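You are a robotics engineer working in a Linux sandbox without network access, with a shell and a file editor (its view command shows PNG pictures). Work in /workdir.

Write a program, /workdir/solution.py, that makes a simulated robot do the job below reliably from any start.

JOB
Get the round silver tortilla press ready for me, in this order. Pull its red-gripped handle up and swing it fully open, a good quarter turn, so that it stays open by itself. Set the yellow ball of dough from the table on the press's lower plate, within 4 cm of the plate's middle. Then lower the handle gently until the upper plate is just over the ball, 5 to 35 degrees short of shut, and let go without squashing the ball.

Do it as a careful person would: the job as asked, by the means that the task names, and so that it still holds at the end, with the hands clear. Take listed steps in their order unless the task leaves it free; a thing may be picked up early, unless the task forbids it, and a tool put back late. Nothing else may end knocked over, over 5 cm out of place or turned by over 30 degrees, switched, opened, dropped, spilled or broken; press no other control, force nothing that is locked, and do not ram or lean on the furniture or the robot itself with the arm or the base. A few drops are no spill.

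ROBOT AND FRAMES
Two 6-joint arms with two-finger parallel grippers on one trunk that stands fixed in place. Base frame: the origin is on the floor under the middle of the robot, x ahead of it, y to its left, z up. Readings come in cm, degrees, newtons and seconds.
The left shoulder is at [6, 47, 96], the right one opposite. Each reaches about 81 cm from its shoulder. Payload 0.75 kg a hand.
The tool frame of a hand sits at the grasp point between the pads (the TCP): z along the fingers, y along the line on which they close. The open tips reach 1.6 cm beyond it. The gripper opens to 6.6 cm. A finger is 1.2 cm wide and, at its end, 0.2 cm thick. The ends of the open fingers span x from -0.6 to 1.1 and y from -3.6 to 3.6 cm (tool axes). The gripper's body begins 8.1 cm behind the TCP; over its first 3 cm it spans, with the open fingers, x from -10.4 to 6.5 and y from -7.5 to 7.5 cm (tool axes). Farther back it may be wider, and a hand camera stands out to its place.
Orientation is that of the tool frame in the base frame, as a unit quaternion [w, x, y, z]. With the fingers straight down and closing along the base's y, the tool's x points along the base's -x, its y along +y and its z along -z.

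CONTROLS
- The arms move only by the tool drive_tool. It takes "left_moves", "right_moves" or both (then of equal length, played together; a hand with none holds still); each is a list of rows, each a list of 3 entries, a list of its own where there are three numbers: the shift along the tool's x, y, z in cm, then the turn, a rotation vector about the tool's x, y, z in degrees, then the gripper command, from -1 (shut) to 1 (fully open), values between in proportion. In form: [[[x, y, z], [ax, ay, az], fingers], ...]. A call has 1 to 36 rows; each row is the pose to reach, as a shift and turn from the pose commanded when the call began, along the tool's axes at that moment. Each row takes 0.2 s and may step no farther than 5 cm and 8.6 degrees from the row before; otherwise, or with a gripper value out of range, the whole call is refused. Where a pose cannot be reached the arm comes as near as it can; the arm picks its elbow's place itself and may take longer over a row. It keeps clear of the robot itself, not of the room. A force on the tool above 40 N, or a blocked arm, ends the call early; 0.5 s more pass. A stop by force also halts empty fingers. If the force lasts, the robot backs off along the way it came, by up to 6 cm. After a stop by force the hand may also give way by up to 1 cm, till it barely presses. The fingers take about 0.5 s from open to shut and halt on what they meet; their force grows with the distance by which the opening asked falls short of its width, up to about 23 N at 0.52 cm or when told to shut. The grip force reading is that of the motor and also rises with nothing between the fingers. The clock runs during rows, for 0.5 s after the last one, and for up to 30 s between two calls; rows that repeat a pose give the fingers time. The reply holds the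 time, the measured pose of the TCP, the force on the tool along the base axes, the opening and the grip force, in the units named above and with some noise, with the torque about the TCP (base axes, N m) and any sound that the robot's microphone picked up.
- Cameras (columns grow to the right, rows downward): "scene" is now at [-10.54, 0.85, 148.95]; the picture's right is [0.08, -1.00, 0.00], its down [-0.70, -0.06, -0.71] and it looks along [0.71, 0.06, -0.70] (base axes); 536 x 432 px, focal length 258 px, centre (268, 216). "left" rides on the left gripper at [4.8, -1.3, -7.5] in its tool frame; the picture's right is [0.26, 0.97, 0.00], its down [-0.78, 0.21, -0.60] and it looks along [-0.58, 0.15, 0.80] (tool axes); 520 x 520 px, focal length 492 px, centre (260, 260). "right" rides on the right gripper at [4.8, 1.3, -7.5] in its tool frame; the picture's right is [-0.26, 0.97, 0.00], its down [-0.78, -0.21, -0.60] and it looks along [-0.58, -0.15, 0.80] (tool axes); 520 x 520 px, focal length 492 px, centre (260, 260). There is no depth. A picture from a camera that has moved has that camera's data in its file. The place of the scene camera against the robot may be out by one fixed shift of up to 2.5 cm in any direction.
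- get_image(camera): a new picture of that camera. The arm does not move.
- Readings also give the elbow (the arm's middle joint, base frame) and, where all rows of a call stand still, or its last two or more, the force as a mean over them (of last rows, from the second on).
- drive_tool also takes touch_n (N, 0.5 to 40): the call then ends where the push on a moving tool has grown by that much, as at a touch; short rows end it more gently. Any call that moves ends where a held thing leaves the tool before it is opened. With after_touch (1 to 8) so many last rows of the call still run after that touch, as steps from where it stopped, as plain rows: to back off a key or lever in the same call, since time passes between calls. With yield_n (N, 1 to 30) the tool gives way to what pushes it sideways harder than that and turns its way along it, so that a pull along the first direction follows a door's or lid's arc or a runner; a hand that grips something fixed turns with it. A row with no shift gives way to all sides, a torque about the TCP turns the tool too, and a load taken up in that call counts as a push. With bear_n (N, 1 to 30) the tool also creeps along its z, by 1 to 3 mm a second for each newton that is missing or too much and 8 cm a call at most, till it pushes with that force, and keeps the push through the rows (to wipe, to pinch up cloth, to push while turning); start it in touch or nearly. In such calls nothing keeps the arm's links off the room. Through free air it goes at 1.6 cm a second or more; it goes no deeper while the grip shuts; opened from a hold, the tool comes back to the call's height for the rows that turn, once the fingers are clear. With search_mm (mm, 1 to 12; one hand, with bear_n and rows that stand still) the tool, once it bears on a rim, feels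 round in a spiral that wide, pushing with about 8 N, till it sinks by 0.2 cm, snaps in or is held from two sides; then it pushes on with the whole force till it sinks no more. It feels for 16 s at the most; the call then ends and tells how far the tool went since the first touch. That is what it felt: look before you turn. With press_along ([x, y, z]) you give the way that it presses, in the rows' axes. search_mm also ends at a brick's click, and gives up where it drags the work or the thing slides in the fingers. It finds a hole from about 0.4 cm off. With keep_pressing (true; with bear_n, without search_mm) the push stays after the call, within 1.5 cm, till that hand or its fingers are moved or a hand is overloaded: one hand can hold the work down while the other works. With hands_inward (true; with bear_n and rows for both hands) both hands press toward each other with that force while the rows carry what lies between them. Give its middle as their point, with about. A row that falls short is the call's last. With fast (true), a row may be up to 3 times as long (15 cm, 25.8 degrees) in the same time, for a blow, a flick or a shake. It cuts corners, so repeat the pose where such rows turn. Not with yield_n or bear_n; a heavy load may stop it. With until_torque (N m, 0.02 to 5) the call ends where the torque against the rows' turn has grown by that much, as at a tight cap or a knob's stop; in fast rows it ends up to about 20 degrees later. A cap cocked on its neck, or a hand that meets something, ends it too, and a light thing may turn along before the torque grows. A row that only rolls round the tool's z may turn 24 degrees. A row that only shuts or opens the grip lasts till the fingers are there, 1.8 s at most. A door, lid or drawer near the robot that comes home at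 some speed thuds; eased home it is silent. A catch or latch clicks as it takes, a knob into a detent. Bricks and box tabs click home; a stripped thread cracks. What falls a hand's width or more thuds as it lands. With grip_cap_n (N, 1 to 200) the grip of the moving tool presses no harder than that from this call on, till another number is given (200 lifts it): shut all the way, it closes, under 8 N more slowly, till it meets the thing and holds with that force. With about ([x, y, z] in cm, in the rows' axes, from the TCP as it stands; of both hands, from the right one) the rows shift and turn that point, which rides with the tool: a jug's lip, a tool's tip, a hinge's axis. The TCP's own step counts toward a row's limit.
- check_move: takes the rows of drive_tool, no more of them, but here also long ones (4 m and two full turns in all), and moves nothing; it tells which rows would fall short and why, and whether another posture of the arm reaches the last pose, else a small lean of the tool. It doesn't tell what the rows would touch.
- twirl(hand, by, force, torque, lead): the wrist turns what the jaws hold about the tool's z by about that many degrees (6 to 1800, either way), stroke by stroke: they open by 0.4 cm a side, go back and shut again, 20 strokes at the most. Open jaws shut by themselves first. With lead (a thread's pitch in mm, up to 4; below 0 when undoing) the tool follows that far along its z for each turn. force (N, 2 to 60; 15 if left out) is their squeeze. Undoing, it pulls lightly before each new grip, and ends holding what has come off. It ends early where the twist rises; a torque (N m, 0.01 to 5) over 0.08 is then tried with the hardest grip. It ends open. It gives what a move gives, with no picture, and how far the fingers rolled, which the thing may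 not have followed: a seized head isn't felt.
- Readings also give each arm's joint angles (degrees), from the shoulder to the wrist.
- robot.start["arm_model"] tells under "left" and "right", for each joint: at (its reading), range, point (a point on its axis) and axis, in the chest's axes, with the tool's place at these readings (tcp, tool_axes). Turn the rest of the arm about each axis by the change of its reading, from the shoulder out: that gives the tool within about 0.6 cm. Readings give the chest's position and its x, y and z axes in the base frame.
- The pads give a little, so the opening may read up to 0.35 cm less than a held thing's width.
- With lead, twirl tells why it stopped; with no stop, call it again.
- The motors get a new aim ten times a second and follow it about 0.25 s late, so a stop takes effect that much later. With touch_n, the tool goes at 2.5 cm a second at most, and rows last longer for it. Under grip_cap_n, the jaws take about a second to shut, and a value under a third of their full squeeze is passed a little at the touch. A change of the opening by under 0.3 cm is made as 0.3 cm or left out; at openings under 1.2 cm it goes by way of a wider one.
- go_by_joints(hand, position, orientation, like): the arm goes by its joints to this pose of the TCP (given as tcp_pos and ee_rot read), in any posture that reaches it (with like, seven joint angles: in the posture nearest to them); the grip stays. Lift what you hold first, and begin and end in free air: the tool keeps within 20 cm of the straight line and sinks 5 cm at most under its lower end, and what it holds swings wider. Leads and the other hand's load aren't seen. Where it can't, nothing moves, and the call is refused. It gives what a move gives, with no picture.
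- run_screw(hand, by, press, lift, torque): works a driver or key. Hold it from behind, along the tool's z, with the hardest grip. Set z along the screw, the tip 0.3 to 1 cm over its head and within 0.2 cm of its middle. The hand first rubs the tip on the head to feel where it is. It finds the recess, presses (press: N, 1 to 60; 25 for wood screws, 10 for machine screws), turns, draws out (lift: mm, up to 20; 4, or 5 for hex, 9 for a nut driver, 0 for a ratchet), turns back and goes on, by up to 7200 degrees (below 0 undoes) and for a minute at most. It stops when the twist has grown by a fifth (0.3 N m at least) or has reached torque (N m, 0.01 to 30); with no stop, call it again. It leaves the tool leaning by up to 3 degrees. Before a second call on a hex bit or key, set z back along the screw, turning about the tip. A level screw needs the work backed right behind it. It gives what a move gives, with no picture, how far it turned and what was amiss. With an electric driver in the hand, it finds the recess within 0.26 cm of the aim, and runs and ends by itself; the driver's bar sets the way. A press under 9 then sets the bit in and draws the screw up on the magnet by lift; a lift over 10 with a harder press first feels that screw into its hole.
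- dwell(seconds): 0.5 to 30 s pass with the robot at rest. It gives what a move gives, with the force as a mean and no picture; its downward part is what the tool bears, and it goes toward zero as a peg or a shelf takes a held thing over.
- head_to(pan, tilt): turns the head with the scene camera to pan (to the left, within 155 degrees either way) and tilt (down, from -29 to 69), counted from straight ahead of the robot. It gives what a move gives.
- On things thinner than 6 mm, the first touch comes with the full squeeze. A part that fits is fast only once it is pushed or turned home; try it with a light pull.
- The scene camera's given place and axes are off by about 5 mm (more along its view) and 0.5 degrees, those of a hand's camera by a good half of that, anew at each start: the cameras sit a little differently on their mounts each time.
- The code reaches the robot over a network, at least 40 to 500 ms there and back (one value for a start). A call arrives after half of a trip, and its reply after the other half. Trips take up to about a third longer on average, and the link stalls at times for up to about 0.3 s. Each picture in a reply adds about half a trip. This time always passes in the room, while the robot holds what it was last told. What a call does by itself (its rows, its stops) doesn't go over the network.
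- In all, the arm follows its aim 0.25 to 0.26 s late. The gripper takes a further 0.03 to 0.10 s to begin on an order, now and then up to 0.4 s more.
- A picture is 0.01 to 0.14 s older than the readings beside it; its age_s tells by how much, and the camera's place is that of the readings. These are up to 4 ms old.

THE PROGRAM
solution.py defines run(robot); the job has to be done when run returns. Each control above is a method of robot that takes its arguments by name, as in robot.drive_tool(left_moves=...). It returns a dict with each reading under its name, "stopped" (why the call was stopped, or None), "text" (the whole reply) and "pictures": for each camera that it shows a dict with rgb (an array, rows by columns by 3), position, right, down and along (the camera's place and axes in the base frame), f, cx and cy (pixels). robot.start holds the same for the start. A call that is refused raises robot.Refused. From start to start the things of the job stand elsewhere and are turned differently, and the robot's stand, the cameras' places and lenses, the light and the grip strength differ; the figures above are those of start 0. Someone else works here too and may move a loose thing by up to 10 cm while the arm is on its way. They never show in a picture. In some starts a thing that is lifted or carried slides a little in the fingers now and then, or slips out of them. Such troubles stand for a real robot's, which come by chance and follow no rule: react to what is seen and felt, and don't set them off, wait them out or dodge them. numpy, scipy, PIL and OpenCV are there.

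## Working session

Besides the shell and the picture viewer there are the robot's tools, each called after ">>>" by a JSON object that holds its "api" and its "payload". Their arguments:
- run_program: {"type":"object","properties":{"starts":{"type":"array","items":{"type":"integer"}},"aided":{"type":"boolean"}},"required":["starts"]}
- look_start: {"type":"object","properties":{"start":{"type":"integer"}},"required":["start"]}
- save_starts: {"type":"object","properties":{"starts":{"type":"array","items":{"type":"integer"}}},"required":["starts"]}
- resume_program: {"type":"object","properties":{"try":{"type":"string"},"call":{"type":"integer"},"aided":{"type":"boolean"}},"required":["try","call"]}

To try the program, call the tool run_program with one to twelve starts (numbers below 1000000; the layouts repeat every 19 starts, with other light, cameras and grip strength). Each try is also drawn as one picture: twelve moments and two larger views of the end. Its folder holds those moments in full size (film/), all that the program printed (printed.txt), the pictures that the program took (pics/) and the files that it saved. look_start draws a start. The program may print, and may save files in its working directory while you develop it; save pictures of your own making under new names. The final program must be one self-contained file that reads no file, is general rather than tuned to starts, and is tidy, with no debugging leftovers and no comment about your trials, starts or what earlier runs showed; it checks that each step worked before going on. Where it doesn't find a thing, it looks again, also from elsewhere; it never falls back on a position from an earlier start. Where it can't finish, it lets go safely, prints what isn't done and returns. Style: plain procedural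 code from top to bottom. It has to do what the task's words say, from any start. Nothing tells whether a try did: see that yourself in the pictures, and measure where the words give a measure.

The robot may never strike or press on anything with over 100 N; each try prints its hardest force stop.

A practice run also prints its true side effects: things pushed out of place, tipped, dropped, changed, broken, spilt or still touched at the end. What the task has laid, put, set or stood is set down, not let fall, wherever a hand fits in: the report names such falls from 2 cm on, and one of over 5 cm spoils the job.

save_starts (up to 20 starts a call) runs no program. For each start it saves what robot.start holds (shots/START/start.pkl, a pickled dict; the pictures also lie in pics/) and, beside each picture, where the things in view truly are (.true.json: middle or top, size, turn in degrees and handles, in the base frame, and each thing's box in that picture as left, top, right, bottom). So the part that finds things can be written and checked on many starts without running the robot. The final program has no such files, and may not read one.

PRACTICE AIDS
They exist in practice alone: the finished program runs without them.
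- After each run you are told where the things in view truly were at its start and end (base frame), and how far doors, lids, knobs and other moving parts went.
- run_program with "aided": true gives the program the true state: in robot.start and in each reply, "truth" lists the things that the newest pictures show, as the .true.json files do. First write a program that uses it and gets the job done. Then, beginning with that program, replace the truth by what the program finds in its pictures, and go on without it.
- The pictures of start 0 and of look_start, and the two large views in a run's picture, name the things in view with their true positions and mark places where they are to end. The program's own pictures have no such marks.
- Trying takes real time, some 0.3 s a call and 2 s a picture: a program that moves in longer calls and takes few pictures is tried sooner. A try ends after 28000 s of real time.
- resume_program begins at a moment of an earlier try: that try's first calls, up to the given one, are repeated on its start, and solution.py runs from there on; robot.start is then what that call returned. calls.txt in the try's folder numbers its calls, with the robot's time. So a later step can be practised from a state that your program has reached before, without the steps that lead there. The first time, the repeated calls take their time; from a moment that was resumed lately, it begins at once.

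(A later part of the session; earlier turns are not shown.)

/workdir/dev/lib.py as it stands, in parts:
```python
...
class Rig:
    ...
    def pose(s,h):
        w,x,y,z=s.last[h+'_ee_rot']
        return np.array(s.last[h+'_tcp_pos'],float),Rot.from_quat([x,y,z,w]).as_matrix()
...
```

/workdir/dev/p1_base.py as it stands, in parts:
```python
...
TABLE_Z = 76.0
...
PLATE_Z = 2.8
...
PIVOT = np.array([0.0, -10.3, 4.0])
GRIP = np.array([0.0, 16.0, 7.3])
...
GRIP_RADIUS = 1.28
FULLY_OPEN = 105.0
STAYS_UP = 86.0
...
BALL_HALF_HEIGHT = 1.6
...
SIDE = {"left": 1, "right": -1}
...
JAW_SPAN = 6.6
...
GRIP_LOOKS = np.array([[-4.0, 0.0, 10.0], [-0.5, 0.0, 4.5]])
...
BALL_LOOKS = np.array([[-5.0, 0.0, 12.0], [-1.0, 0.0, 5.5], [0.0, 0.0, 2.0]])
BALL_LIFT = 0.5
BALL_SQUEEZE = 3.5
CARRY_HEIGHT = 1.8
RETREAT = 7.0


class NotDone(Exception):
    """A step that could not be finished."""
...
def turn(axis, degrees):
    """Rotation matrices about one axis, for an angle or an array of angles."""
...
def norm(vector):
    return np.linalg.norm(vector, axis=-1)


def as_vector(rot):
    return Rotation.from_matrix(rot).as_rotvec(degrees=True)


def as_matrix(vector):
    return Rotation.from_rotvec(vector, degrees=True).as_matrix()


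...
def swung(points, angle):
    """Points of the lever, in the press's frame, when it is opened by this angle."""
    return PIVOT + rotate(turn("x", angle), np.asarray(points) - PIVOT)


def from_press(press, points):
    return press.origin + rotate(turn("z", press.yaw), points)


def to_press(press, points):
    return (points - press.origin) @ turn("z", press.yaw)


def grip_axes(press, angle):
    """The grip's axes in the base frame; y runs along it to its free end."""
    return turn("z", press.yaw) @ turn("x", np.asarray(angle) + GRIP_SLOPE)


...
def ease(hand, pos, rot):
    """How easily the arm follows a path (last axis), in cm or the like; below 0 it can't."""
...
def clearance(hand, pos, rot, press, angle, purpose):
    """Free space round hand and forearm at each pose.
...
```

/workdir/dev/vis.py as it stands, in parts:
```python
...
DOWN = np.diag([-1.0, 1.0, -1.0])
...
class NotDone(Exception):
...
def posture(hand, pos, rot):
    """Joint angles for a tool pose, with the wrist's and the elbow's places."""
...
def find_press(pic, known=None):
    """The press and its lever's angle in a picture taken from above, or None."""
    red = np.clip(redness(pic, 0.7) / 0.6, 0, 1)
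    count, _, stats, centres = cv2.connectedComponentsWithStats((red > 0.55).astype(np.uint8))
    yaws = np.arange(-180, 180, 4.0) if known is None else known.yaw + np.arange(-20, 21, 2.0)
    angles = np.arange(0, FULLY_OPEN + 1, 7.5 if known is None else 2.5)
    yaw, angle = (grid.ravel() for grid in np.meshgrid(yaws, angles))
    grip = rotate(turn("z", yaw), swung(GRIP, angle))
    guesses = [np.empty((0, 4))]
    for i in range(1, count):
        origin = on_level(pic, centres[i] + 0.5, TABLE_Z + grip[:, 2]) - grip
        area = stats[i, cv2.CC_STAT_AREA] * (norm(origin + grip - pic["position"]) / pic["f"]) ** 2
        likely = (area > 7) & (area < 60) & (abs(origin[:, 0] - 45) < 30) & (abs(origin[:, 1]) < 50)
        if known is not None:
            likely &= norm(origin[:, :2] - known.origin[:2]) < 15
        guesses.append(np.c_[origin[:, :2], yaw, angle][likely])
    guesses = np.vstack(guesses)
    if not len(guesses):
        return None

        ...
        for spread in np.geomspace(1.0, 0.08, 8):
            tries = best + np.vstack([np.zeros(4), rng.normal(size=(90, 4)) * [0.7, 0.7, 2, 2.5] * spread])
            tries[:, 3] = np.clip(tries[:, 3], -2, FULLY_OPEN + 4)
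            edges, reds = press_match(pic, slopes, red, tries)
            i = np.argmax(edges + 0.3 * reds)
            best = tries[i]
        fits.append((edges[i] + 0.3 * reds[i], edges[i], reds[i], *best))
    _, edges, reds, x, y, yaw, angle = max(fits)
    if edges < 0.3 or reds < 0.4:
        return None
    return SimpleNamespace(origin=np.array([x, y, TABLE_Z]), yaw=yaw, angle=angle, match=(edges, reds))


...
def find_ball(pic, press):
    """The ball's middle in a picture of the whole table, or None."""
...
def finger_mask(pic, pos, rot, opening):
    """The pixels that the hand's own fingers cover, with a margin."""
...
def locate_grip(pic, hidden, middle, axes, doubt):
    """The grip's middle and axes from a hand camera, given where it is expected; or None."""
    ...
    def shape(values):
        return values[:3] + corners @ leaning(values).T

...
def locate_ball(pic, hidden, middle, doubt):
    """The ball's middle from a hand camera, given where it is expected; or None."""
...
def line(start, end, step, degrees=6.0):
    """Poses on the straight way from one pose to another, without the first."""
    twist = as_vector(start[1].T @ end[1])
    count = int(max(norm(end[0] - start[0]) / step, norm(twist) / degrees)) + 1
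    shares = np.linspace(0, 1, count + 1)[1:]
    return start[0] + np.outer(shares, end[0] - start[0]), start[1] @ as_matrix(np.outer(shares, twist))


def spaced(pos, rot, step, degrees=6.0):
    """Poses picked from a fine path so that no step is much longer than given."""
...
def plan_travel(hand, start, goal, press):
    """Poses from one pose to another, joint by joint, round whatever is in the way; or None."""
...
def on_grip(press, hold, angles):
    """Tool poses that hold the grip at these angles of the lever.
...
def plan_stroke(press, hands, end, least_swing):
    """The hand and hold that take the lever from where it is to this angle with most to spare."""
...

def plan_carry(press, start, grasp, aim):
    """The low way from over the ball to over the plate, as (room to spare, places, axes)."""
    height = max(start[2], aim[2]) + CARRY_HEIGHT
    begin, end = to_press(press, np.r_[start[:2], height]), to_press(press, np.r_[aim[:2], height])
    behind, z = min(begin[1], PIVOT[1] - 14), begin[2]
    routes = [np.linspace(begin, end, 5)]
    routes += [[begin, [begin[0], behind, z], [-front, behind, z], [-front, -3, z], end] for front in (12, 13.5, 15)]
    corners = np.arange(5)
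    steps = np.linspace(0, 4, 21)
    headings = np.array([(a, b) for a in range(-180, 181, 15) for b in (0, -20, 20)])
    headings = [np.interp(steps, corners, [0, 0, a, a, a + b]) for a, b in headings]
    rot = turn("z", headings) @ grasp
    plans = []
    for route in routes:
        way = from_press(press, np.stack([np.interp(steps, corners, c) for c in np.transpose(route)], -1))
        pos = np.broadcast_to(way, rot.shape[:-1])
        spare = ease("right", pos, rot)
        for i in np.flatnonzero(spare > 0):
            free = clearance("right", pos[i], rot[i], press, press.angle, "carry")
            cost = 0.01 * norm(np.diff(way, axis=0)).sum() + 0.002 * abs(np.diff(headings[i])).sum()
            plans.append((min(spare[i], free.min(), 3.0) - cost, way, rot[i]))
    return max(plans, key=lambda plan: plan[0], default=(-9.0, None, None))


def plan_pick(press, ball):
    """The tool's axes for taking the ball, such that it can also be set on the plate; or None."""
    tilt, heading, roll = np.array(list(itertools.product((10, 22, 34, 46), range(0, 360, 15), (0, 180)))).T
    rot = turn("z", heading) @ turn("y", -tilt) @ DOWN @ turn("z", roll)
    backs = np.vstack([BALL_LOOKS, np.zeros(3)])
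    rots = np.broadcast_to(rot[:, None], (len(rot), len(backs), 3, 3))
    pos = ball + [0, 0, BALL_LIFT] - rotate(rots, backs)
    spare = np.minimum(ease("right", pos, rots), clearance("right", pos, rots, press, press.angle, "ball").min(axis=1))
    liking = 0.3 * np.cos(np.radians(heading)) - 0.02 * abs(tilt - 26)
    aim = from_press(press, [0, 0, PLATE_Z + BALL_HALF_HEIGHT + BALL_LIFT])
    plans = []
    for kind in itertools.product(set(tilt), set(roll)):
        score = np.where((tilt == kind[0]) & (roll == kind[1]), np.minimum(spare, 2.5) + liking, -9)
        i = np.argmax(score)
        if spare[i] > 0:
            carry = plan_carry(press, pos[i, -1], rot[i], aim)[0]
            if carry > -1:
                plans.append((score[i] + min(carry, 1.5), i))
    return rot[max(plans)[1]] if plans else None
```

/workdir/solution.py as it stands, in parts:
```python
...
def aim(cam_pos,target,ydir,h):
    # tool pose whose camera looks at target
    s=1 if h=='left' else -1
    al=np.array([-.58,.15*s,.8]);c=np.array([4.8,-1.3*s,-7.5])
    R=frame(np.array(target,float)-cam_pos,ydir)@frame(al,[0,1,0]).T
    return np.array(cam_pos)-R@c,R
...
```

```bash
cd /workdir/dev; python3 - <<'EOF'
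s=open('p3_plan.py').read()
a=s.index('def plan_carry');b=s.index('def plan_pick')
s=s[:a]+'''def plan_carry(press, start, grasp, aim):
    """The lowest good way from over the ball round the open lever to over the plate.

    Gives its merit, which is mostly the room to spare, and its places and tool axes.
    """
    low = aim[2] + CARRY_HEIGHT
    begin, end = to_press(press, np.r_[start[:2], low]), to_press(press, np.r_[aim[:2], low])
    routes = [(0.0, np.linspace(begin, end, 5))]
    for back, front, rise in itertools.product((14, 20, 26), (11, 13, 15), (0, 3, 6, 10)):
        y, z = min(begin[1], PIVOT[1] - back), begin[2]
        corners = [begin, [begin[0], y, z], [-front, y, z + rise], [-front, -3, z + rise], end]
        routes.append((0.12 * rise + 0.01 * back + 0.03 * front, corners))
    steps = np.linspace(0, 4, 17)

    def between(corners):
        return np.stack([np.interp(steps, range(5), c) for c in np.transpose(corners)], -1)

    turns = np.array([(0, 0, a, a, a + b) for a in range(-180, 181, 15) for b in (0, -25, 25)])
    rot, turning = turn("z", between(turns.T).T) @ grasp, 0.002 * abs(np.diff(turns)).sum(axis=1)
    best = (-9.0, None, None)
    for cost, corners in sorted(routes, key=lambda route: route[0]):
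        if best[0] > 2.3 - cost:
            break
        way = from_press(press, between(corners))
        pos = np.broadcast_to(way, rot.shape[:-1])
        spare = np.minimum(ease("right", pos, rot), 2.5)
        fit = spare > 0
        spare[fit] = np.minimum(spare[fit], clearance("right", pos[fit], rot[fit], press, press.angle, "carry").min(axis=1))
        merit = np.where(spare > 0, spare - cost - turning, -9.0)
        if merit.max() > best[0]:
            best = (merit.max(), way, rot[np.argmax(merit)])
    return best


'''+s[b:]
s=s.replace("if carry > -1:","if carry > -9:").replace("score[i] + min(carry, 1.5)","score[i] + carry")
open('p3_plan.py','w').write(s)
EOF
cat p1_base.py p2_vision.py p3_plan.py > vis.py; sed -i 's/way\[12\]/way[8]/; s/rot\[12\]/rot[8]/' t_plan.py; python3 t_plan.py | sed 's/array//g; s/np.float64//'
```

```text
[[ 26.50463009  11.91053106 116.80799609]
 [ 29.24128361   6.52568836  99.56912771]] [[ 5.97000000e+01  1.63000000e+01  4.66000000e+01 -1.31920749e-15
   1.17800000e+02  5.97000000e+01]
 [ 5.50000000e+01  1.65000000e+01  8.14000000e+01  1.25000000e+01
   7.51000000e+01  4.31000000e+01]]
[ 50.05639608 -43.58567415  92.68266176]
0 [43.  0.] ('r', 60.0, -15.0, 0.0, -2.5, 0.0) None None lower ('r', 60.0, -15.0, 0.0, 0.0, 0.0) 
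    ball [  7.5 -24.4] (([-0.54,  0.14,  0.83]), 'cam down', (1.6), ([-13., -35.,   7.]), ([-0.54,  0.14,  0.83]), ([-0.54,  0.14,  0.83])) 0.0 0.0 0.8
1 [43.  0.] ('r', 60.0, -15.0, 0.0, -2.5, 0.0) None None lower ('r', 60.0, -15.0, 0.0, 0.0, 0.0) 
    ball [  3.6 -20. ] (([-0.54,  0.14,  0.83]), 'cam down', (1.6), ([-13., -30.,   7.]), ([-0.54,  0.14,  0.83]), ([-0.54,  0.14,  0.83])) 0.0 0.0 0.9
2 [38.  0.] ('r', 52.5, -15.0, 0.0, -2.5, 0.0) None None lower ('r', 67.5, 0.0, 0.0, -2.5, 0.0) 
    ball [ -3.8 -10.9] (([ 0.14, -0.54,  0.83]), 'cam down', (-0.7), ([-11., -36.,  13.]), ([-0.48, -0.28,  0.83]), ([-0.56, -0.05,  0.83])) 0.0 0.0 1.1
3 [33.  0.] None ('r', 45.0, -15.0, 0.0, 0.0, 0.0) ('r', 90.0, 7.5, 0.0, 0.0, 0.0) lower ('r', 67.5, -7.5, 0.0, 0.0, 0.0) 
    ball [ 8.1 -7.9] (([ 0.1 , -0.36,  0.93]), 'cam up', (-0.9), ([-15., -36.,  13.]), ([-0.1 ,  0.36,  0.93]), ([-0.24,  0.29,  0.93])) 0.2 0.0 1.6
4 [38. -5.] ('r', 60.0, -7.5, 0.0, 0.0, 0.0) None None lower ('r', 75.0, 7.5, 0.0, 0.0, 0.0) 
    ball [  3.5 -23.1] (([-0.32,  0.19,  0.93]), 'cam up', (1.1), ([-15., -33.,  10.]), ([-0.32,  0.19,  0.93]), ([-0.32,  0.19,  0.93])) 0.0 0.0 1.5
5 [43.  5.] None ('l', 67.5, 0.0, 0.0, 0.0, 20.0) ('r', 90.0, 7.5, 180.0, 0.0, 0.0) lower ('r', 52.5, -15.0, 0.0, -2.5, 0.0) 
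    ball [ -0.9 -14.3] (([-0.56, -0.  ,  0.83]), 'cam down', (1.4), ([-13., -25.,   7.]), ([-0.54,  0.14,  0.83]), ([-0.55, -0.1 ,  0.83])) 0.1 0.0 0.6
6 [43.  0.] ('r', 60.0, -15.0, 0.0, -2.5, 0.0) None None lower ('r', 60.0, -15.0, 0.0, 0.0, 0.0) 
    ball [  1.4 -26.7] (([-0.48,  0.28,  0.83]), 'cam down', (1.6), ([-13., -37.,   7.]), ([-0.54,  0.14,  0.83]), ([-0.54,  0.14,  0.83])) 0.0 0.0 0.6
7 [38.  5.] None ('l', 60.0, 0.0, 0.0, 0.0, 20.0) ('r', 90.0, 7.5, 180.0, 0.0, 0.0) lower ('r', 52.5, -15.0, 0.0, -2.5, 0.0) 
    ball [  3.9 -16.3] (([-0.37, -0.  ,  0.93]), 'cam down', (1.4), ([-15., -30.,   7.]), ([-0.37, -0.  ,  0.93]), ([-0.37, -0.  ,  0.93])) 0.1 0.0 0.9
8 [43.  5.] None ('l', 67.5, 0.0, 0.0, 0.0, 20.0) ('r', 90.0, 7.5, 180.0, 0.0, 0.0) lower ('r', 52.5, -15.0, 0.0, -2.5, 0.0) 
    ball [ 5.3 -6.7] None 0.1 0.0 0.5
9 [48. -5.] ('r', 67.5, -15.0, 0.0, 0.0, 0.0) None None lower ('r', 75.0, -7.5, 0.0, 2.0, 0.0) 
    ball [ -4.4 -23.9] (([-0.48,  0.28,  0.83]), 'cam up', (1.6), ([-13., -34.,   7.]), ([-0.48,  0.28,  0.83]), ([-0.48,  0.28,  0.83])) 0.0 0.0 0.6
10 [43.  5.] None ('l', 67.5, 0.0, 0.0, 0.0, 20.0) ('r', 90.0, 7.5, 180.0, 0.0, 0.0) lower ('r', 52.5, -15.0, 0.0, -2.5, 0.0) 
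    ball [  3.3 -18.5] (([-0.72, -0.  ,  0.69]), 'cam down', (1.7), ([-11., -29.,   7.]), ([-0.72, -0.  ,  0.69]), ([-0.72, -0.  ,  0.69])) 0.2 0.0 0.5
11 [43.  0.] ('r', 60.0, -15.0, 0.0, -2.5, 0.0) None None lower ('r', 60.0, -15.0, 0.0, 0.0, 0.0) 
    ball [  1.9 -12.3] (([-0.36, -0.1 ,  0.93]), 'cam down', (-0.0), ([-15., -24.,   7.]), ([-0.36, -0.1 ,  0.93]), ([-0.36, -0.1 ,  0.93])) 0.0 0.0 1.5
12 [33.  0.] None ('r', 45.0, -15.0, 0.0, 0.0, 0.0) ('r', 90.0, 7.5, 0.0, 0.0, 0.0) lower ('r', 67.5, -7.5, 0.0, 0.0, 0.0) 
    ball [  4.4 -18.3] (([-0.56, -0.  ,  0.83]), 'cam down', (1.3), ([-11., -29.,  10.]), ([-0.56, -0.  ,  0.83]), ([-0.56, -0.  ,  0.83])) 0.2 0.0 2.0
13 [38. -5.] ('r', 60.0, -7.5, 0.0, 0.0, 0.0) None None lower ('r', 75.0, 7.5, 0.0, 0.0, 0.0) 
    ball [  7.4 -20.2] (([-0.54,  0.14,  0.83]), 'cam down', (1.2), ([-13., -30.,  10.]), ([-0.48,  0.28,  0.83]), ([-0.48,  0.28,  0.83])) 0.0 0.0 2.0
14 [38.  0.] ('r', 52.5, -15.0, 0.0, -2.5, 0.0) None None lower ('r', 67.5, 0.0, 0.0, -2.5, 0.0) 
    ball [ 5.8 -7.5] (([ 0.19, -0.32,  0.93]), 'cam up', (-1.1), ([-15., -30.,  10.]), ([-0.19,  0.32,  0.93]), ([-0.31,  0.21,  0.93])) 0.0 0.0 0.9
15 [43.  5.] None ('l', 67.5, 0.0, 0.0, 0.0, 20.0) ('r', 90.0, 7.5, 180.0, 0.0, 0.0) lower ('r', 52.5, -15.0, 0.0, -2.5, 0.0) 
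    ball [  0.4 -29. ] (([-0.54,  0.14,  0.83]), 'cam down', (1.4), ([-13., -39.,   7.]), ([-0.54,  0.14,  0.83]), ([-0.55, -0.1 ,  0.83])) 0.1 0.0 0.5
16 [38.  5.] None ('l', 60.0, 0.0, 0.0, 0.0, 20.0) ('r', 90.0, 7.5, 180.0, 0.0, 0.0) lower ('r', 52.5, -15.0, 0.0, -2.5, 0.0) 
    ball [  8.6 -16.3] (([-0.36, -0.1 ,  0.93]), 'cam down', (1.3), ([-15., -30.,   7.]), ([-0.37, -0.  ,  0.93]), ([-0.37, -0.  ,  0.93])) 0.2 0.0 0.9
17 [43.  0.] ('r', 60.0, -15.0, 0.0, -2.5, 0.0) None None lower ('r', 60.0, -15.0, 0.0, 0.0, 0.0) 
    ball [  7.1 -21.9] (([-0.54,  0.14,  0.83]), 'cam down', (1.6), ([-13., -32.,   7.]), ([-0.54,  0.14,  0.83]), ([-0.54,  0.14,  0.83])) 0.0 0.0 0.7
18 [43. -5.] ('r', 67.5, -15.0, 0.0, 0.0, 0.0) None None lower ('r', 75.0, 0.0, 0.0, 0.0, 0.0) 
    ball [ -4.8 -10.9] (([-0.14, -0.54,  0.83]), 'cam down', (-0.4), ([-13., -30.,  17.]), ([-0.48, -0.28,  0.83]), ([-0.56, -0.05,  0.83])) 0.0 0.0 1.6
```

```bash
cd /workdir/dev; cat > t_near2.py <<'EOF'
import json
from vis import *
np.set_printoptions(linewidth=200,suppress=True)
O=np.array([43,5,76.]);press=SimpleNamespace(origin=O,yaw=0,angle=104)
for roll in (0,180):
  for tilt in (22,34):
    print('roll',roll,'tilt',tilt)
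    for h in range(-120,181,20):
        rot = turn("z", h) @ turn("y", -tilt) @ DOWN @ turn("z", roll)
        pos=O+np.array([[5,-30,6.7],[-14,-30,6.7],[-14,-14,6.7],[-14,-3,6.7],[-7,-1.5,6.7],[0,0,6.7]])
        rots=np.broadcast_to(rot,(6,3,3))
        print(h,ease('right',pos[:,None],rots[:,None]).round(1),clearance('right',pos,rots,press,104,'carry').round(1),posture('right',pos,rots)[0][:,5].round(0))
EOF
python3 t_near2.py
```

```text
roll 0 tilt 22
-120 [  2.7   0.1  -1.5  -2.   -6.6 -11.7] [ 2.9  4.9 -1.8  4.6  2.1  1.8] [ 154.  170.  179. -175.  179.  175.]
-100 [  5.2   2.2   1.1  -1.8  -6.2 -11. ] [ 1.2  4.9 -2.3  4.3  2.1  2.1] [139. 157. 164. 165. 160. 155.]
-80 [ 7.7  4.3  3.6 -1.8 -5.  -9.7] [ 0.6  4.9 -0.3  4.2  2.1  2.1] [124. 144. 149. 146. 140. 136.]
-60 [10.2  6.3  6.   0.8 -3.2 -7.7] [0.1 4.7 0.6 4.2 2.1 2.1] [109. 132. 134. 131. 122. 117.]
-40 [10.1  8.5  8.4  3.  -1.8 -5.3] [1.5 4.6 2.1 4.6 2.1 2.1] [ 93. 119. 120. 116. 103.  99.]
-20 [ 7.5  6.7 10.8  5.6  1.7 -2.7] [3.8 3.9 1.3 3.9 2.1 2.1] [ 74. 105. 105. 101.  91.  80.]
0 [ 5.2  4.3  8.2  8.1  4.3 -0.2] [4.9 3.8 0.9 3.8 2.1 2.1] [49. 88. 88. 84. 75. 63.]
20 [3.7 1.9 5.7 9.1 6.4 1.7] [4.9 3.9 0.9 3.9 1.  2.1] [15. 62. 67. 65. 54. 44.]
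40 [4.  0.3 3.6 6.9 7.8 2.9] [4.9 4.6 1.8 2.3 1.  2.1] [-24.  12.  38.  40.  29.  20.]
60 [5.7 1.1 2.8 5.7 7.4 3.2] [4.9 4.7 3.  1.  1.1 2. ] [-56. -47.  -3.   8.  -1.  -7.]
80 [8.1 3.4 3.8 6.1 7.7 2.4] [ 4.9  4.9  1.5  1.9 -0.   1.5] [-79. -80. -42. -25. -31. -34.]
100 [10.8  5.9  6.   7.9  6.3  0.8] [ 4.9  4.9  0.   1.4 -0.   0.7] [-97. -99. -70. -53. -56. -55.]
120 [ 9.6  8.1  8.5  9.3  4.1 -1.8] [ 4.9  4.9 -2.   0.3  0.6 -0.6] [-112. -114.  -90.  -75.  -76.  -71.]
140 [ 7.1  7.1 10.6  6.8  1.6 -4.1] [ 4.9  4.9 -2.2  0.6  1.  -1.5] [-127. -127. -106.  -93.  -92.  -90.]
160 [ 4.6  5.   8.1  4.3 -1.8 -6.6] [ 4.9  4.9 -1.1  2.4  0.5 -0.6] [-142. -140. -121. -109. -105. -109.]
180 [ 2.1  3.   5.7  1.9 -3.3 -8.8] [ 4.9  4.9 -1.9  1.1  0.8 -1.2] [-158. -152. -136. -124. -123. -127.]
roll 0 tilt 34
-120 [  2.5  -0.1  -1.5  -5.5 -10.2 -15.2] [ 2.4  3.5 -2.4  4.4  2.1  0.8] [ 154.  171.  179. -175.  179.  174.]
-100 [  4.8   1.7   1.   -5.3  -9.6 -14.3] [-0.4  4.7 -0.9  4.2  2.1  2.1] [140. 160. 164. 164. 159. 154.]
-80 [  6.9   3.3   3.3  -3.9  -7.9 -12.4] [-1.4  4.6  0.1  4.2  2.1  2.1] [129. 150. 150. 145. 139. 135.]
-60 [ 8.6  4.8  5.3 -2.5 -5.2 -9.5] [-2.1  4.   1.4  4.   2.1  2.1] [118. 141. 138. 127. 122. 117.]
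-40 [10.3  6.1  7.1  1.7 -2.5 -5.9] [1.3 2.8 2.8 2.8 2.1 2.1] [108. 134. 127. 119. 105. 101.]
-20 [ 6.7  7.2  8.8  5.4  2.  -2.5] [4.9 1.9 1.9 1.9 2.1 2.1] [ 97. 127. 117. 109.  98.  84.]
0 [2.9 5.  8.4 9.3 5.8 1.6] [4.9 1.8 1.8 1.8 2.1 2.1] [ 82. 122. 108.  98.  87.  75.]
20 [-0.6  1.7  4.7  7.4  7.5  4.7] [4.9 1.9 1.9 1.9 0.5 1.7] [ 43. 121.  97.  84.  72.  58.]
40 [ 0.1 -1.2  0.9  3.6  4.   5.3] [ 4.9  2.8  2.8  2.8 -0.2  1.3] [-59. 158.  82.  64.  46.  30.]
60 [ 3.8  0.5 -1.9  0.9  2.3  4.6] [4.9 4.  4.  0.7 0.3 0.7] [ -87. -125.  -13.   17.   -2.  -12.]
80 [7.6 3.8 1.3 2.  4.2 5.8] [ 4.9  4.6  2.6  0.2 -1.5 -0.7] [-100. -121.  -84.  -46.  -48.  -47.]
100 [9.9 6.9 5.1 5.5 7.8 3.2] [ 4.9  4.9  0.9  1.4 -1.5 -1.3] [-111. -125.  -99.  -76.  -73.  -69.]
120 [ 8.2  6.5  8.8  9.5  5.5 -0.3] [ 4.9  4.9 -0.5 -0.8 -0.9 -2.2] [-121. -131. -109.  -92.  -88.  -80.]
140 [ 6.4  5.3  8.6  7.3  1.7 -4.2] [ 4.9  4.9 -2.4 -0.6 -1.1 -3.3] [-131. -138. -119. -103.  -99.  -93.]
160 [ 4.2  3.9  6.9  3.5 -2.5 -7.9] [ 4.9  4.9 -2.4  0.7 -2.2 -2.6] [-143. -147. -128. -114. -106. -109.]
180 [  2.1   2.3   5.1  -0.   -5.4 -11.2] [ 4.9  4.9 -3.5  0.2 -0.6 -3. ] [-157. -156. -139. -123. -123. -126.]
roll 180 tilt 22
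-120 [  5.7  13.7   7.6  -2.   -6.6 -11.7] [ 2.9  2.9 -1.8  4.6  2.1  1.8] [-26. -10.  -1.   5.  -1.  -5.]
-100 [  7.2  13.1   8.1  -1.8  -6.2 -11. ] [ 1.2  2.6 -2.3  4.3  2.1  2.1] [-41. -23. -16. -15. -20. -25.]
-80 [ 9.3 12.2  9.2 -1.8 -5.  -9.7] [ 0.3  4.9 -0.3  4.2  2.1  2.1] [-56. -36. -31. -34. -40. -44.]
-60 [11.8 10.8 11.1  0.8 -3.2 -7.7] [0.1 4.7 0.6 4.2 2.1 2.1] [-71. -48. -46. -49. -58. -63.]
-40 [10.1  8.9 13.3  3.  -1.8 -5.3] [1.5 3.4 2.1 3.4 2.1 2.1] [-87. -61. -60. -64. -77. -81.]
-20 [ 7.5  6.7 10.8  5.6  1.7 -2.7] [3.8 3.3 2.2 3.3 2.1 2.1] [-106.  -75.  -75.  -79.  -89. -100.]
0 [ 5.2  4.3  8.2  8.1  4.3 -0.2] [4.9 3.3 2.5 3.3 2.1 2.1] [-131.  -92.  -92.  -96. -105. -117.]
20 [0.8 1.9 5.7 9.1 6.4 1.7] [4.9 3.3 2.3 3.3 1.  2.1] [-165. -118. -113. -115. -126. -136.]
40 [2.3 0.3 3.6 4.9 3.1 1.6] [4.9 3.4 2.2 2.3 1.  0.9] [ 156. -168. -142. -140. -151. -160.]
60 [ 5.7  1.1 -1.2 -0.3 -1.5 -0.4] [ 4.9  4.7  2.2  1.   1.4 -2.2] [ 124.  133.  177. -172.  179.  173.]
80 [8.1 3.4 3.8 2.5 3.5 2.4] [ 4.9  4.9  1.5  1.9 -1.4 -2.6] [101. 100. 138. 155. 149. 146.]
100 [10.8  5.9  6.   7.2  6.3  0.8] [ 4.9  4.9  0.   1.4 -1.7 -2.6] [ 83.  81. 110. 127. 124. 125.]
120 [11.2  8.1  8.5  9.3  4.1 -1.8] [ 4.9  4.9 -2.  -1.7 -2.6 -2.2] [ 68.  66.  90. 105. 104. 109.]
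140 [ 8.8 10.2 11.1  6.8  1.6 -4.1] [ 4.9  4.9 -2.2 -2.3 -0.9 -1.5] [53. 53. 74. 87. 88. 90.]
160 [ 6.8 11.7 13.1  4.3 -1.8 -6.6] [ 4.9  4.9 -1.1  1.4  0.5 -0.6] [38. 40. 59. 71. 75. 71.]
180 [ 5.4 12.8 10.8  1.9 -3.3 -8.8] [ 4.9  4.9 -2.6  1.1  0.8 -1.2] [22. 28. 44. 56. 57. 53.]
roll 180 tilt 34
-120 [  2.5  13.9   4.1  -5.5 -10.2 -15.2] [ 2.4  2.6 -2.4  4.4  2.1  0.8] [-26.  -9.  -1.   5.  -1.  -6.]
-100 [  4.8  15.    4.7  -5.3  -9.6 -14.3] [-0.4  2.2 -0.9  4.2  2.1  2.1] [-40. -20. -16. -16. -21. -26.]
-80 [  7.8  13.6   6.4  -3.9  -7.9 -12.4] [-1.4  4.6  0.1  4.2  2.1  2.1] [-51. -30. -30. -35. -41. -45.]
-60 [11.4 11.8  8.9 -2.5 -5.2 -9.5] [-2.1  2.4  1.4  2.4  2.1  2.1] [-62. -39. -42. -53. -58. -63.]
-40 [10.5  9.8 12.3  1.7 -2.5 -5.9] [1.3 0.5 0.5 0.5 2.1 2.1] [-72. -46. -53. -61. -75. -79.]
-20 [ 6.7  7.6 11.9  5.4  2.  -2.5] [4.9 0.5 0.5 0.5 2.1 2.1] [-83. -53. -63. -71. -82. -96.]
0 [2.9 5.  8.4 9.3 5.8 1.6] [4.9 0.5 0.5 0.5 2.1 2.1] [ -98.  -58.  -72.  -82.  -93. -105.]
20 [-0.6  1.7  4.7  7.4  7.5  4.7] [4.9 0.5 0.5 0.5 0.5 1.7] [-137.  -59.  -83.  -96. -108. -122.]
40 [ 0.1 -1.2  0.9  3.6  4.   3.3] [ 4.9  0.5  0.5  0.5 -0.2  0.8] [ 121.  -22.  -98. -116. -134. -150.]
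60 [ 3.8  0.5 -1.9  0.9 -1.3  0.3] [ 4.9  2.4  2.4  0.7  0.3 -2.6] [  93.   55.  167. -163.  178.  168.]
80 [7.6 3.8 1.3 2.  4.2 5.8] [ 4.9  4.6  2.6  0.2 -2.2 -2.3] [ 80.  59.  96. 134. 132. 133.]
100 [11.3  6.9  5.1  5.5  7.8  3.2] [ 4.9  4.9  0.9  1.1 -2.6 -2.3] [ 69.  55.  81. 104. 107. 111.]
120 [10.5  9.   8.8  9.5  5.5 -0.3] [ 4.9  4.9 -0.5 -2.4 -2.6 -2.6] [ 59.  49.  71.  88.  92. 100.]
140 [ 7.  11.1 12.3  7.3  1.7 -4.2] [ 4.9  4.9 -2.4 -2.6 -2.3 -3.3] [49. 42. 61. 77. 81. 87.]
160 [ 4.2 13.  11.8  3.5 -2.5 -7.9] [ 4.9  4.9 -2.4  0.3 -2.2 -2.6] [37. 33. 52. 66. 74. 71.]
180 [  2.2  14.6   8.6  -0.   -5.4 -11.2] [ 4.9  4.9 -3.5  0.2 -0.6 -3. ] [23. 24. 41. 57. 57. 54.]
```

```bash
cd /workdir/dev; python3 - <<'EOF'
s=open('p3_plan.py').read()
s=s.replace("low = aim[2] + CARRY_HEIGHT","low = max(start[2], aim[2]) + CARRY_HEIGHT")
s=s.replace('''def plan_pick(press, ball):
    """The tool's axes for taking the ball, such that it can also be set on the plate; or None."""''','''def plan_pick(press, ball, place):
    """The tool's axes for taking the ball such that it can be set at this place, and their merit."""''')
s=s.replace('''    aim = from_press(press, [0, 0, PLATE_Z + BALL_HALF_HEIGHT + BALL_LIFT])
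''','')
s=s.replace('''            carry = plan_carry(press, pos[i, -1], rot[i], aim)[0]
            if carry > -9:
                plans.append((score[i] + carry, i))
    return rot[max(plans)[1]] if plans else None
''','''            carry, way, _ = plan_carry(press, pos[i, -1], rot[i], place + [0, 0, BALL_LIFT])
            if way is not None:
                plans.append((score[i] + carry, i))
    return (rot[max(plans)[1]], max(plans)[0]) if plans else (None, -9.0)
''')
open('p3_plan.py','w').write(s)

s=open('p1_base.py').read()
s=s.replace('''RETREAT = 7.0
''','''RETREAT = 7.0
SAG = np.array([0.1, 0.0, 0.7])
HEAD_VIEWS = [(0, 52), (-14, 46), (14, 58), (-25, 60), (0, 36), (28, 48), (0, 68)]
''')
open('p1_base.py','w').write(s)

s=open('p2_vision.py').read()
s=s.replace('''    guesses = [np.empty((0, 4))]
''','''    guesses = [np.empty((0, 4))]
    if known is not None:
        guesses.append(np.c_[np.tile(known.origin[:2], (len(yaw), 1)), yaw, angle])
''')
s=s.replace("if edges < 0.3 or reds < 0.4:","if edges < 0.3 or (known is None and reds < 0.4):")
open('p2_vision.py','w').write(s)
EOF
cat > p4_move.py <<'EOF'
# ---------------------------------------------------------------- moving

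def tool_pose(rig, hand):
    w, x, y, z = rig.reading[hand + "_ee_rot"]
    return np.array(rig.reading[hand + "_tcp_pos"], float), Rotation.from_quat([x, y, z, w]).as_matrix()


def opening(rig, hand):
    return rig.reading[hand + "_gripper_width"]


def drive(rig, hand, pos, rot, jaws=None, **options):
    """Play one row for each pose. Tells whether the arm got through all of them."""
    jaws = np.broadcast_to(rig.jaws[hand] if jaws is None else jaws, len(pos))
    for first in range(0, len(pos), 22):
        part = slice(first, first + 22)
        here, axes = rig.aim[hand]
        rows = [[shift.tolist(), twist.tolist(), float(jaw)] for shift, twist, jaw
                in zip((pos[part] - here) @ axes, as_vector(axes.T @ rot[part]), jaws[part])]
        rig.reading = rig.robot.drive_tool(**{hand + "_moves": rows}, **options)
        rig.jaws[hand] = rows[-1][2]
        if rig.reading["stopped"] or "out of reach" in rig.reading["text"]:
            rig.aim[hand] = tool_pose(rig, hand)
            return False
        rig.aim[hand] = pos[part][-1], rot[part][-1]
    return True


def set_jaws(rig, hand, jaws, **options):
    """Move the fingers through these commands, one a row, while the hand stands still."""
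    pos, rot = rig.aim[hand]
    return drive(rig, hand, np.tile(pos, (len(jaws), 1)), np.tile(rot, (len(jaws), 1, 1)), jaws, **options)


def lead(rig, hand):
    """By how much the command is ahead of the soft arm: a shift and a turn."""
    (pos, rot), (aim_pos, aim_rot) = tool_pose(rig, hand), rig.aim[hand]
    shift, twist = aim_pos - pos, as_vector(aim_rot @ rot.T)
    return shift / max(norm(shift) / 3.0, 1.0), as_matrix(twist / max(norm(twist) / 4.0, 1.0))


def glide(rig, hand, pos, rot, step=1.0):
    """Go straight to a pose, keeping the command's lead so that the hand itself gets there."""
    shift, twist = lead(rig, hand)
    return drive(rig, hand, *line(rig.aim[hand], (pos + shift, twist @ rot), step))


def settle(rig, hand, pos, rot, within=0.25, step=1.0):
    """Go straight to a pose and make up for what the arm falls short. Tells whether it is there."""
    for _ in range(4):
        if norm(pos - tool_pose(rig, hand)[0]) < within or not glide(rig, hand, pos, rot, step):
            break
    return norm(pos - tool_pose(rig, hand)[0]) < within + 0.6


def back_off(rig, hand, distance=RETREAT):
    pos, rot = tool_pose(rig, hand)
    return glide(rig, hand, pos - distance * rot[:, 2], rot)


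def travel(rig, hand, pos, rot, press):
    """Go to a pose through free air. Tells whether the hand is there."""
    for _ in range(3):
        way = plan_travel(hand, rig.aim[hand], (pos + SAG, rot), press)
        if way is None:
            break
        if drive(rig, hand, *way):
            return True
        here, axes = tool_pose(rig, hand)
        glide(rig, hand, here + [0, 0, 3], axes)
    return False


def park(rig, hand):
    """Bring a hand to rest at the robot's side, out of the scene camera's view of the table."""
    rest = np.array([29.0, 45.0 * SIDE[hand], 110.0])
    if norm(tool_pose(rig, hand)[0] - rest) < 8:
        return
    press = rig.press or SimpleNamespace(origin=np.array([45.0, 0.0, TABLE_Z]), yaw=0.0, angle=0.0)
    if not travel(rig, hand, rest, DOWN, press):
        rig.reading = rig.robot.go_by_joints(hand=hand, position=rest.tolist(), orientation=[0, 0, 1, 0])
        rig.aim[hand] = rest, DOWN


# ---------------------------------------------------------------- looking

def picture(rig, camera):
    pic = dict(rig.robot.get_image(camera=camera)["pictures"][camera])
    for key in ("position", "right", "down", "along"):
        pic[key] = np.array(pic[key], float)
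    return pic


def hand_picture(rig, hand):
    """A picture from a hand's camera, and the mask of its own fingers."""
    pic = picture(rig, hand)
    return pic, finger_mask(pic, *tool_pose(rig, hand), opening(rig, hand))


def moved(press, shift):
    return SimpleNamespace(origin=press.origin + shift, yaw=press.yaw, angle=press.angle)


def scene_press(rig, pic):
    """The press in a scene picture, placed as the arms find it; or None."""
    press = find_press(pic, rig.press and moved(rig.press, -rig.shift))
    return press and moved(press, rig.shift)


def survey(rig, with_ball=False):
    """Get both arms out of the way and find the press, and the ball if asked, turning the head as needed."""
    for hand in SIDE:
        park(rig, hand)
    for view in HEAD_VIEWS:
        if view != rig.view:
            rig.reading, rig.view = rig.robot.head_to(pan=view[0], tilt=view[1]), view
        pic = picture(rig, "scene")
        press = scene_press(rig, pic)
        if press is None:
            continue
        rig.press = press
        ball = find_ball(pic, moved(press, -rig.shift)) if with_ball else None
        if ball is not None:
            return press, ball + rig.shift
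        if not with_ball:
            return press, None
    raise NotDone("can't find the " + ("ball" if rig.press else "press"))


def grip_middle(press):
    return from_press(press, swung(GRIP, press.angle))


def see_grip(rig, hand, press, doubt):
    """The grip's middle as a hand's camera sees it, or None."""
    found = locate_grip(*hand_picture(rig, hand), grip_middle(press), grip_axes(press, press.angle), doubt)
    return found and found[0]


def see_ball(rig, expected, doubt):
    return locate_ball(*hand_picture(rig, "right"), expected, doubt)


EOF
cat > p5_steps.py <<'EOF'
# ---------------------------------------------------------------- the handle

def take_grip(rig, hand, hold, press):
    """Shut a hand round the grip, guided by its camera.

    Gives the press as this hand finds it, or None with the hand open and drawn back.
    """
    (pos,), (rot,) = on_grip(press, hold, press.angle)
    if not travel(rig, hand, pos - rot @ GRIP_LOOKS[0], rot, press):
        return None
    seen = press
    for doubt, offset in ((3.0, GRIP_LOOKS[1]), (1.0, np.zeros(3))):
        middle = see_grip(rig, hand, seen, doubt)
        if middle is None:
            return None
        seen = moved(seen, middle - grip_middle(seen))
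        if not rig.shift_known:
            rig.shift, rig.shift_known = seen.origin - press.origin, True
            rig.press = seen
            return None
        (pos,), (rot,) = on_grip(seen, hold, seen.angle)
        if not settle(rig, hand, pos - rot @ offset, rot):
            back_off(rig, hand)
            return None
    set_jaws(rig, hand, [0.5, 0.1, -0.2, -1, -1, -1], grip_cap_n=200)
    if not holds_grip(rig, hand):
        let_go(rig, hand)
        return None
    return seen


def holds_grip(rig, hand):
    return 1.8 < opening(rig, hand) < 3.2


def let_go(rig, hand, distance=RETREAT):
    """Take the strain off the arm, open the fingers and draw them back."""
    pos, rot = tool_pose(rig, hand)
    drive(rig, hand, *line(rig.aim[hand], (pos + SAG, rot), 0.5))
    set_jaws(rig, hand, np.r_[np.linspace(2 * opening(rig, hand) / JAW_SPAN - 1, 1, 5).clip(-1, 1)[1:], 1, 1])
    back_off(rig, hand, distance)


def swing(rig, hand, press, hold, start, end, pace):
    """Move the held lever along its arc by so many degrees a row. Tells whether that went well."""
    angles = np.linspace(start, end, int(abs(end - start) / pace) + 2)
    pos, rot = on_grip(press, hold, angles)
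    fade = np.clip(1 - abs(angles - start) / 30, 0, 1)[:, None]
    pos = pos + SAG + fade * (rig.aim[hand][0] - pos[0] - SAG)
    rot = as_matrix(fade * as_vector(rig.aim[hand][1] @ rot[0].T)) @ rot
    return drive(rig, hand, pos[1:], rot[1:]) and holds_grip(rig, hand)


def raise_lever(rig, hand, press, hold, end):
    """Swing the held lever up to this angle, the last part by what the scene camera shows."""
    angle = max(end - 7, press.angle)
    if not swing(rig, hand, press, hold, press.angle, angle, 2.5):
        return
    for _ in range(4):
        seen = scene_press(rig, picture(rig, "scene"))
        rig.press = seen or rig.press
        missing = end - 1 - (seen.angle if seen else angle)
        if missing < 1 or angle > end + 5:
            return
        angle += min(missing, 5)
        if not swing(rig, hand, press, hold, angle - min(missing, 5), angle, 1.0):
            return


def open_press(rig):
    for _ in range(8):
        press, _ = survey(rig)
        if press.angle > FULLY_OPEN - 5:
            return
        for end in (FULLY_OPEN, STAYS_UP):
            plan = plan_stroke(press, SIDE, end, 30)
            if plan:
                break
        else:
            raise NotDone("neither hand can swing the handle open")
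        hand, hold = plan
        press = take_grip(rig, hand, hold, press)
        if press:
            raise_lever(rig, hand, press, hold, end)
            let_go(rig, hand)
    raise NotDone("the press didn't stay open")


def rest_lever(rig, hand, press, hold):
    """Lower the held lever, at last lying on the lower finger only, till the ball bears it."""
    if not swing(rig, hand, press, hold, press.angle, 44, 2.0):
        return False
    pos, rot = tool_pose(rig, hand)
    up = np.sign(rot[2, 1])
    width = opening(rig, hand)
    widths = np.linspace(width, JAW_SPAN, 10)[1:]
    aim_pos, aim_rot = rig.aim[hand]
    drive(rig, hand, aim_pos + np.outer(up * (widths - width) / 2, rot[:, 1]), np.tile(aim_rot, (9, 1, 1)),
          2 * widths / JAW_SPAN - 1)
    play = JAW_SPAN / 2 - GRIP_RADIUS
    angle = lever_angle(press, hold, pos)
    while angle > 5:
        pos, rot = tool_pose(rig, hand)
        press = SimpleNamespace(origin=press.origin, yaw=press.yaw, angle=angle)
        middle = see_grip(rig, hand, press, 1.0)
        if middle is not None:
            axis = grip_axes(press, angle)[:, 1]
            nearest = (middle + axis * ((pos - middle) @ axis) - pos) @ rot
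            print("ride", round(angle, 1), nearest.round(2), up)
            if up * nearest[1] + play > 1.0:
                return True
        angle -= 3
        (pos,), (rot,) = on_grip(press, hold, angle)
        glide(rig, hand, pos + up * play * rot[:, 1], rot, 0.3)
    return True


def lever_angle(press, hold, pos):
    angles = np.arange(-10, 120, 0.25)
    return angles[np.argmin(norm(on_grip(press, hold, angles)[0] - pos))]


def lower_lever(rig):
    for _ in range(6):
        press, _ = survey(rig)
        if press.angle < 35:
            return
        plan = plan_stroke(press, SIDE, 17, 45)
        if plan is None:
            raise NotDone("neither hand can lower the handle")
        hand, hold = plan
        press = take_grip(rig, hand, hold, press)
        if press:
            rest_lever(rig, hand, press, hold)
            back_off(rig, hand)
            rig.press.angle = 20.0
    raise NotDone("the handle isn't lowered")


# ---------------------------------------------------------------- the ball

def take_ball(rig, press, ball, rot):
    """Close the right hand softly on the ball. Gives where it lies in the tool frame, or None."""
    lift = np.array([0, 0, BALL_LIFT])
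    if not travel(rig, "right", ball + lift - rot @ BALL_LOOKS[0], rot, press):
        return None
    for doubt, offset in zip((5.0, 2.0, 1.0), [*BALL_LOOKS[1:], np.zeros(3)]):
        found = see_ball(rig, ball, doubt)
        if found is None or not settle(rig, "right", found + lift - rot @ offset, rot, 0.2):
            back_off(rig, "right", 4)
            return None
        ball = found
    set_jaws(rig, "right", [-1] * 10, grip_cap_n=BALL_SQUEEZE)
    held = ball_in_hand(rig)
    if held is None:
        let_go(rig, "right")
    return held


def ball_in_hand(rig):
    """Where the held ball lies in the tool frame, or None if the fingers are empty."""
    pos, rot = tool_pose(rig, "right")
    if not 3.0 < opening(rig, "right") < 5.6:
        return None
    found = see_ball(rig, pos + rot @ [0, 0, BALL_LIFT], 1.0)
    return np.array([0, 0, BALL_LIFT]) if found is None else (found - pos) @ rot


def move_ball(rig, press, ball, place, rot):
    """Pick the ball up and set it down with its middle at this place."""
    held = take_ball(rig, press, ball, rot)
    if held is None:
        return
    start = tool_pose(rig, "right")[0]
    _, way, axes = plan_carry(press, start, rot, place + [0, 0, BALL_LIFT])
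    if way is not None:
        corners = [rig.aim["right"], *zip(way + SAG, axes)]
        parts = [line(a, b, 0.1, 0.3) for a, b in zip(corners, corners[1:])]
        carried = drive(rig, "right", *spaced(*map(np.concatenate, zip(*parts)), 1.8))
        held = ball_in_hand(rig)
        if carried and held is not None:
            pos = place - axes[-1] @ held
            settle(rig, "right", pos + [0, 0, 1.5], axes[-1], 0.4)
            settle(rig, "right", pos + [0, 0, 0.3], axes[-1], 0.2, 0.3)
            picture(rig, "right")
    set_jaws(rig, "right", [0.6, 0.8, 1, 1, 1])
    back_off(rig, "right")


def load_press(rig):
    for _ in range(8):
        press, ball = survey(rig, with_ball=True)
        if norm(to_press(press, ball)[:2]) < 2.8:
            return
        place = from_press(press, [0, 0, PLATE_Z + BALL_HALF_HEIGHT])
        rot, merit = plan_pick(press, ball, place)
        print("merit", round(merit, 1))
        if merit < 2.0:
            clearing = from_press(press, [np.clip(to_press(press, ball)[0], -3, 3), PIVOT[1] - 21, BALL_HALF_HEIGHT])
            other, other_merit = plan_pick(press, ball, clearing)
            if other_merit > merit + 1 and norm(clearing - ball) > 5:
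                place, rot = clearing, other
        if rot is None:
            raise NotDone("the ball is out of reach")
        move_ball(rig, press, ball, place, rot)
    raise NotDone("the ball isn't on the plate")


def run(robot):
    rig = SimpleNamespace(robot=robot, reading=robot.start, aim={}, jaws=dict.fromkeys(SIDE, 1.0),
                          view=None, press=None, shift=np.zeros(3), shift_known=False)
    for hand in SIDE:
        rig.aim[hand] = tool_pose(rig, hand)
    try:
        open_press(rig)
        load_press(rig)
        lower_lever(rig)
        print("Done: the ball is on the plate and the handle is lowered onto it.")
    except (NotDone, robot.Refused) as problem:
        print("Not done:", problem)
EOF
cat > devtail.py <<'EOF'


# ---- development logging
import functools, json as _json, pickle as _pickle
_log = open("log.txt", "w")
_truth = {}
def _w(*a):
    print(*a, file=_log, flush=True)
def _f(x):
    if isinstance(x, np.ndarray): return str(np.round(x, 2).tolist()) if x.size <= 4 else f"<{x.shape}>"
    if isinstance(x, SimpleNamespace):
        return f"P({_f(x.origin)} yaw {x.yaw:.1f} ang {x.angle:.1f} {np.round(getattr(x,'match',()),2)})" if hasattr(x, "origin") else ""
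    if isinstance(x, dict): return ""
    if isinstance(x, (tuple, list)): return "(" + " ".join(_f(v) for v in x) + ")"
    if isinstance(x, float): return f"{x:.2f}"
    return str(x)
class _Proxy:
    def __init__(s, r): s._r = r; s.start = r.start; s.Refused = r.Refused; s.n = 0
    def __getattr__(s, k):
        f = getattr(s._r, k)
        def g(**kw):
            s.n += 1
            r = f(**kw)
            if k == "get_image":
                T = {t["name"]: t for t in r.get("truth", [])}; _truth.update(T)
                L, B, P = T.get("tortilla press lever"), T.get("masa ball"), T.get("tortilla press plate")
                _w(f"   #{s.n} pic {kw['camera']}", "| TRUE lever", L and (L["now"], L["pivot"], L["handles"][0]), "plate", P and P.get("top"), "ball", B and (B["centre"], B["size"], B["tilt"]))
            elif k == "drive_tool":
                h = "left" if "left_moves" in kw else "right"
                ex = [l for l in r["text"].split("\n") if not l.startswith(("left_", "right_", "chest", "head pan", "t:", "left joints", "right joints"))]
                _w(f"   #{s.n} t={r['t']} {h} n={len(kw[h+'_moves'])} p={r[h+'_tcp_pos']} F={r[h+'_ft_force']} w={r[h+'_gripper_width']} g={r[h+'_grasp_force']} q={r[h+'_joint angles']}", r["stopped"] or "", ex or "")
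            else: _w(f"   #{s.n}", k, kw)
            return r
        return g
def _trace(name):
    f = globals()[name]
    def g(*a, **k):
        r = f(*a, **k)
        _w(name, _f([v for v in a if not isinstance(v, dict)]), "->", _f(r))
        return r
    globals()[name] = g
def _keep(name):
    f = globals()[name]
    def g(*a, **k):
        r = f(*a, **k)
        _pickle.dump((name, a, r, dict(_truth)), open(f"{name}_{_proxy.n:03d}.pkl", "wb"))
        return r
    globals()[name] = g
for _n in ("find_press", "find_ball", "locate_grip", "locate_ball"): _keep(_n)
for _n in ("find_press", "find_ball", "see_grip", "see_ball", "settle", "travel", "plan_stroke", "plan_pick", "take_grip", "take_ball", "ball_in_hand", "swing", "rest_lever"): _trace(_n)
_run, _print = run, print
def print(*a, **k):
    _print(*a, **k)
    if "file" not in k: _print("PRINT", *a, file=_log, flush=True)
def run(robot):
    global _proxy
    _proxy = _Proxy(robot)
    _run(_proxy)
EOF
cat > build.sh <<'EOF'
#!/bin/bash
cd /workdir/dev
cat p1_base.py p2_vision.py p3_plan.py p4_move.py p5_steps.py > vis.py
if [ "$1" = final ]; then cp vis.py ../solution.py; else cat vis.py devtail.py > ../solution.py; fi
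python3 -m py_compile ../solution.py && wc -l vis.py
EOF
chmod +x build.sh; ./build.sh
```

```text
970 vis.py
```

>>> {"api": "run_program", "payload": {"starts": [0], "aided": true}}

```text
start 0: the program ran to its end; ended at 10 s after 4 calls; force stops 0; side effects: none; picture: runs/009_start0/film.png
truly, at the start (base frame, cm): tortilla press lever middle [43.0, 1.6, 80.6], turned to -0.0 degrees (shut 0.0, open 105.0); masa ball middle [50.5, -34.7, 77.6], turned 137.0 degrees; tortilla press plate top [43.0, 0.0, 78.8], turned -180.0 degrees; tortilla press middle [43.0, -0.2, 79.5], turned -180.0 degrees
truly, at the end (base frame, cm): tortilla press lever middle [43.0, 1.6, 80.6], turned to -0.0 degrees (shut 0.0, open 105.0); masa ball middle [50.5, -34.7, 77.6], turned 137.0 degrees; tortilla press plate top [43.0, 0.0, 78.8], turned -180.0 degrees
truly, parts that move: tortilla press lever turns from 0 (shut) to 105 (open) degrees: -0 at the start, -0 to -0 on the way, -0 at the end
Not done: neither hand can swing the handle open
```

```bash
cd /workdir; cat runs/009_start0/log.txt
```

```text
   #1 t=3.8 left n=15 p=[29.27, 44.99, 110.49] F=[11.4, -2.3, 9.5] w=6.61 g=0.0 q=[4.5, -22.7, 0.0, 104.1, 0.6, 99.2, 4.4]  
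travel ( left [29.0, 45.0, 110.0] <(3, 3)> P([45.0, 0.0, 76.0] yaw 0.0 ang 0.0 [])) -> True
   #2 t=7.8 right n=15 p=[29.25, -44.95, 110.28] F=[10.8, 1.7, 8.2] w=6.61 g=0.1 q=[4.4, -22.6, 0.0, 104.4, 0.7, 99.1, 4.4]  
travel ( right [29.0, -45.0, 110.0] <(3, 3)> P([45.0, 0.0, 76.0] yaw 0.0 ang 0.0 [])) -> True
   #3 head_to {'pan': 0, 'tilt': 52}
   #4 pic scene | TRUE lever (-0.0, [43.0, -10.3, 80.0], [43.0, 16.0, 83.3]) plate [43.0, 0.0, 78.8] ball ([50.5, -34.7, 77.6], [4.7, 4.7, 3.2], 0)
find_press (None) -> P([45.11, 2.62, 76.0] yaw 1.0 ang -2.0 [0.6  0.98])
plan_stroke (P([45.11, 2.62, 76.0] yaw 1.0 ang -2.0 []) 105.00 30) -> None
plan_stroke (P([45.11, 2.62, 76.0] yaw 1.0 ang -2.0 []) 86.00 30) -> None
PRINT Not done: neither hand can swing the handle open
```

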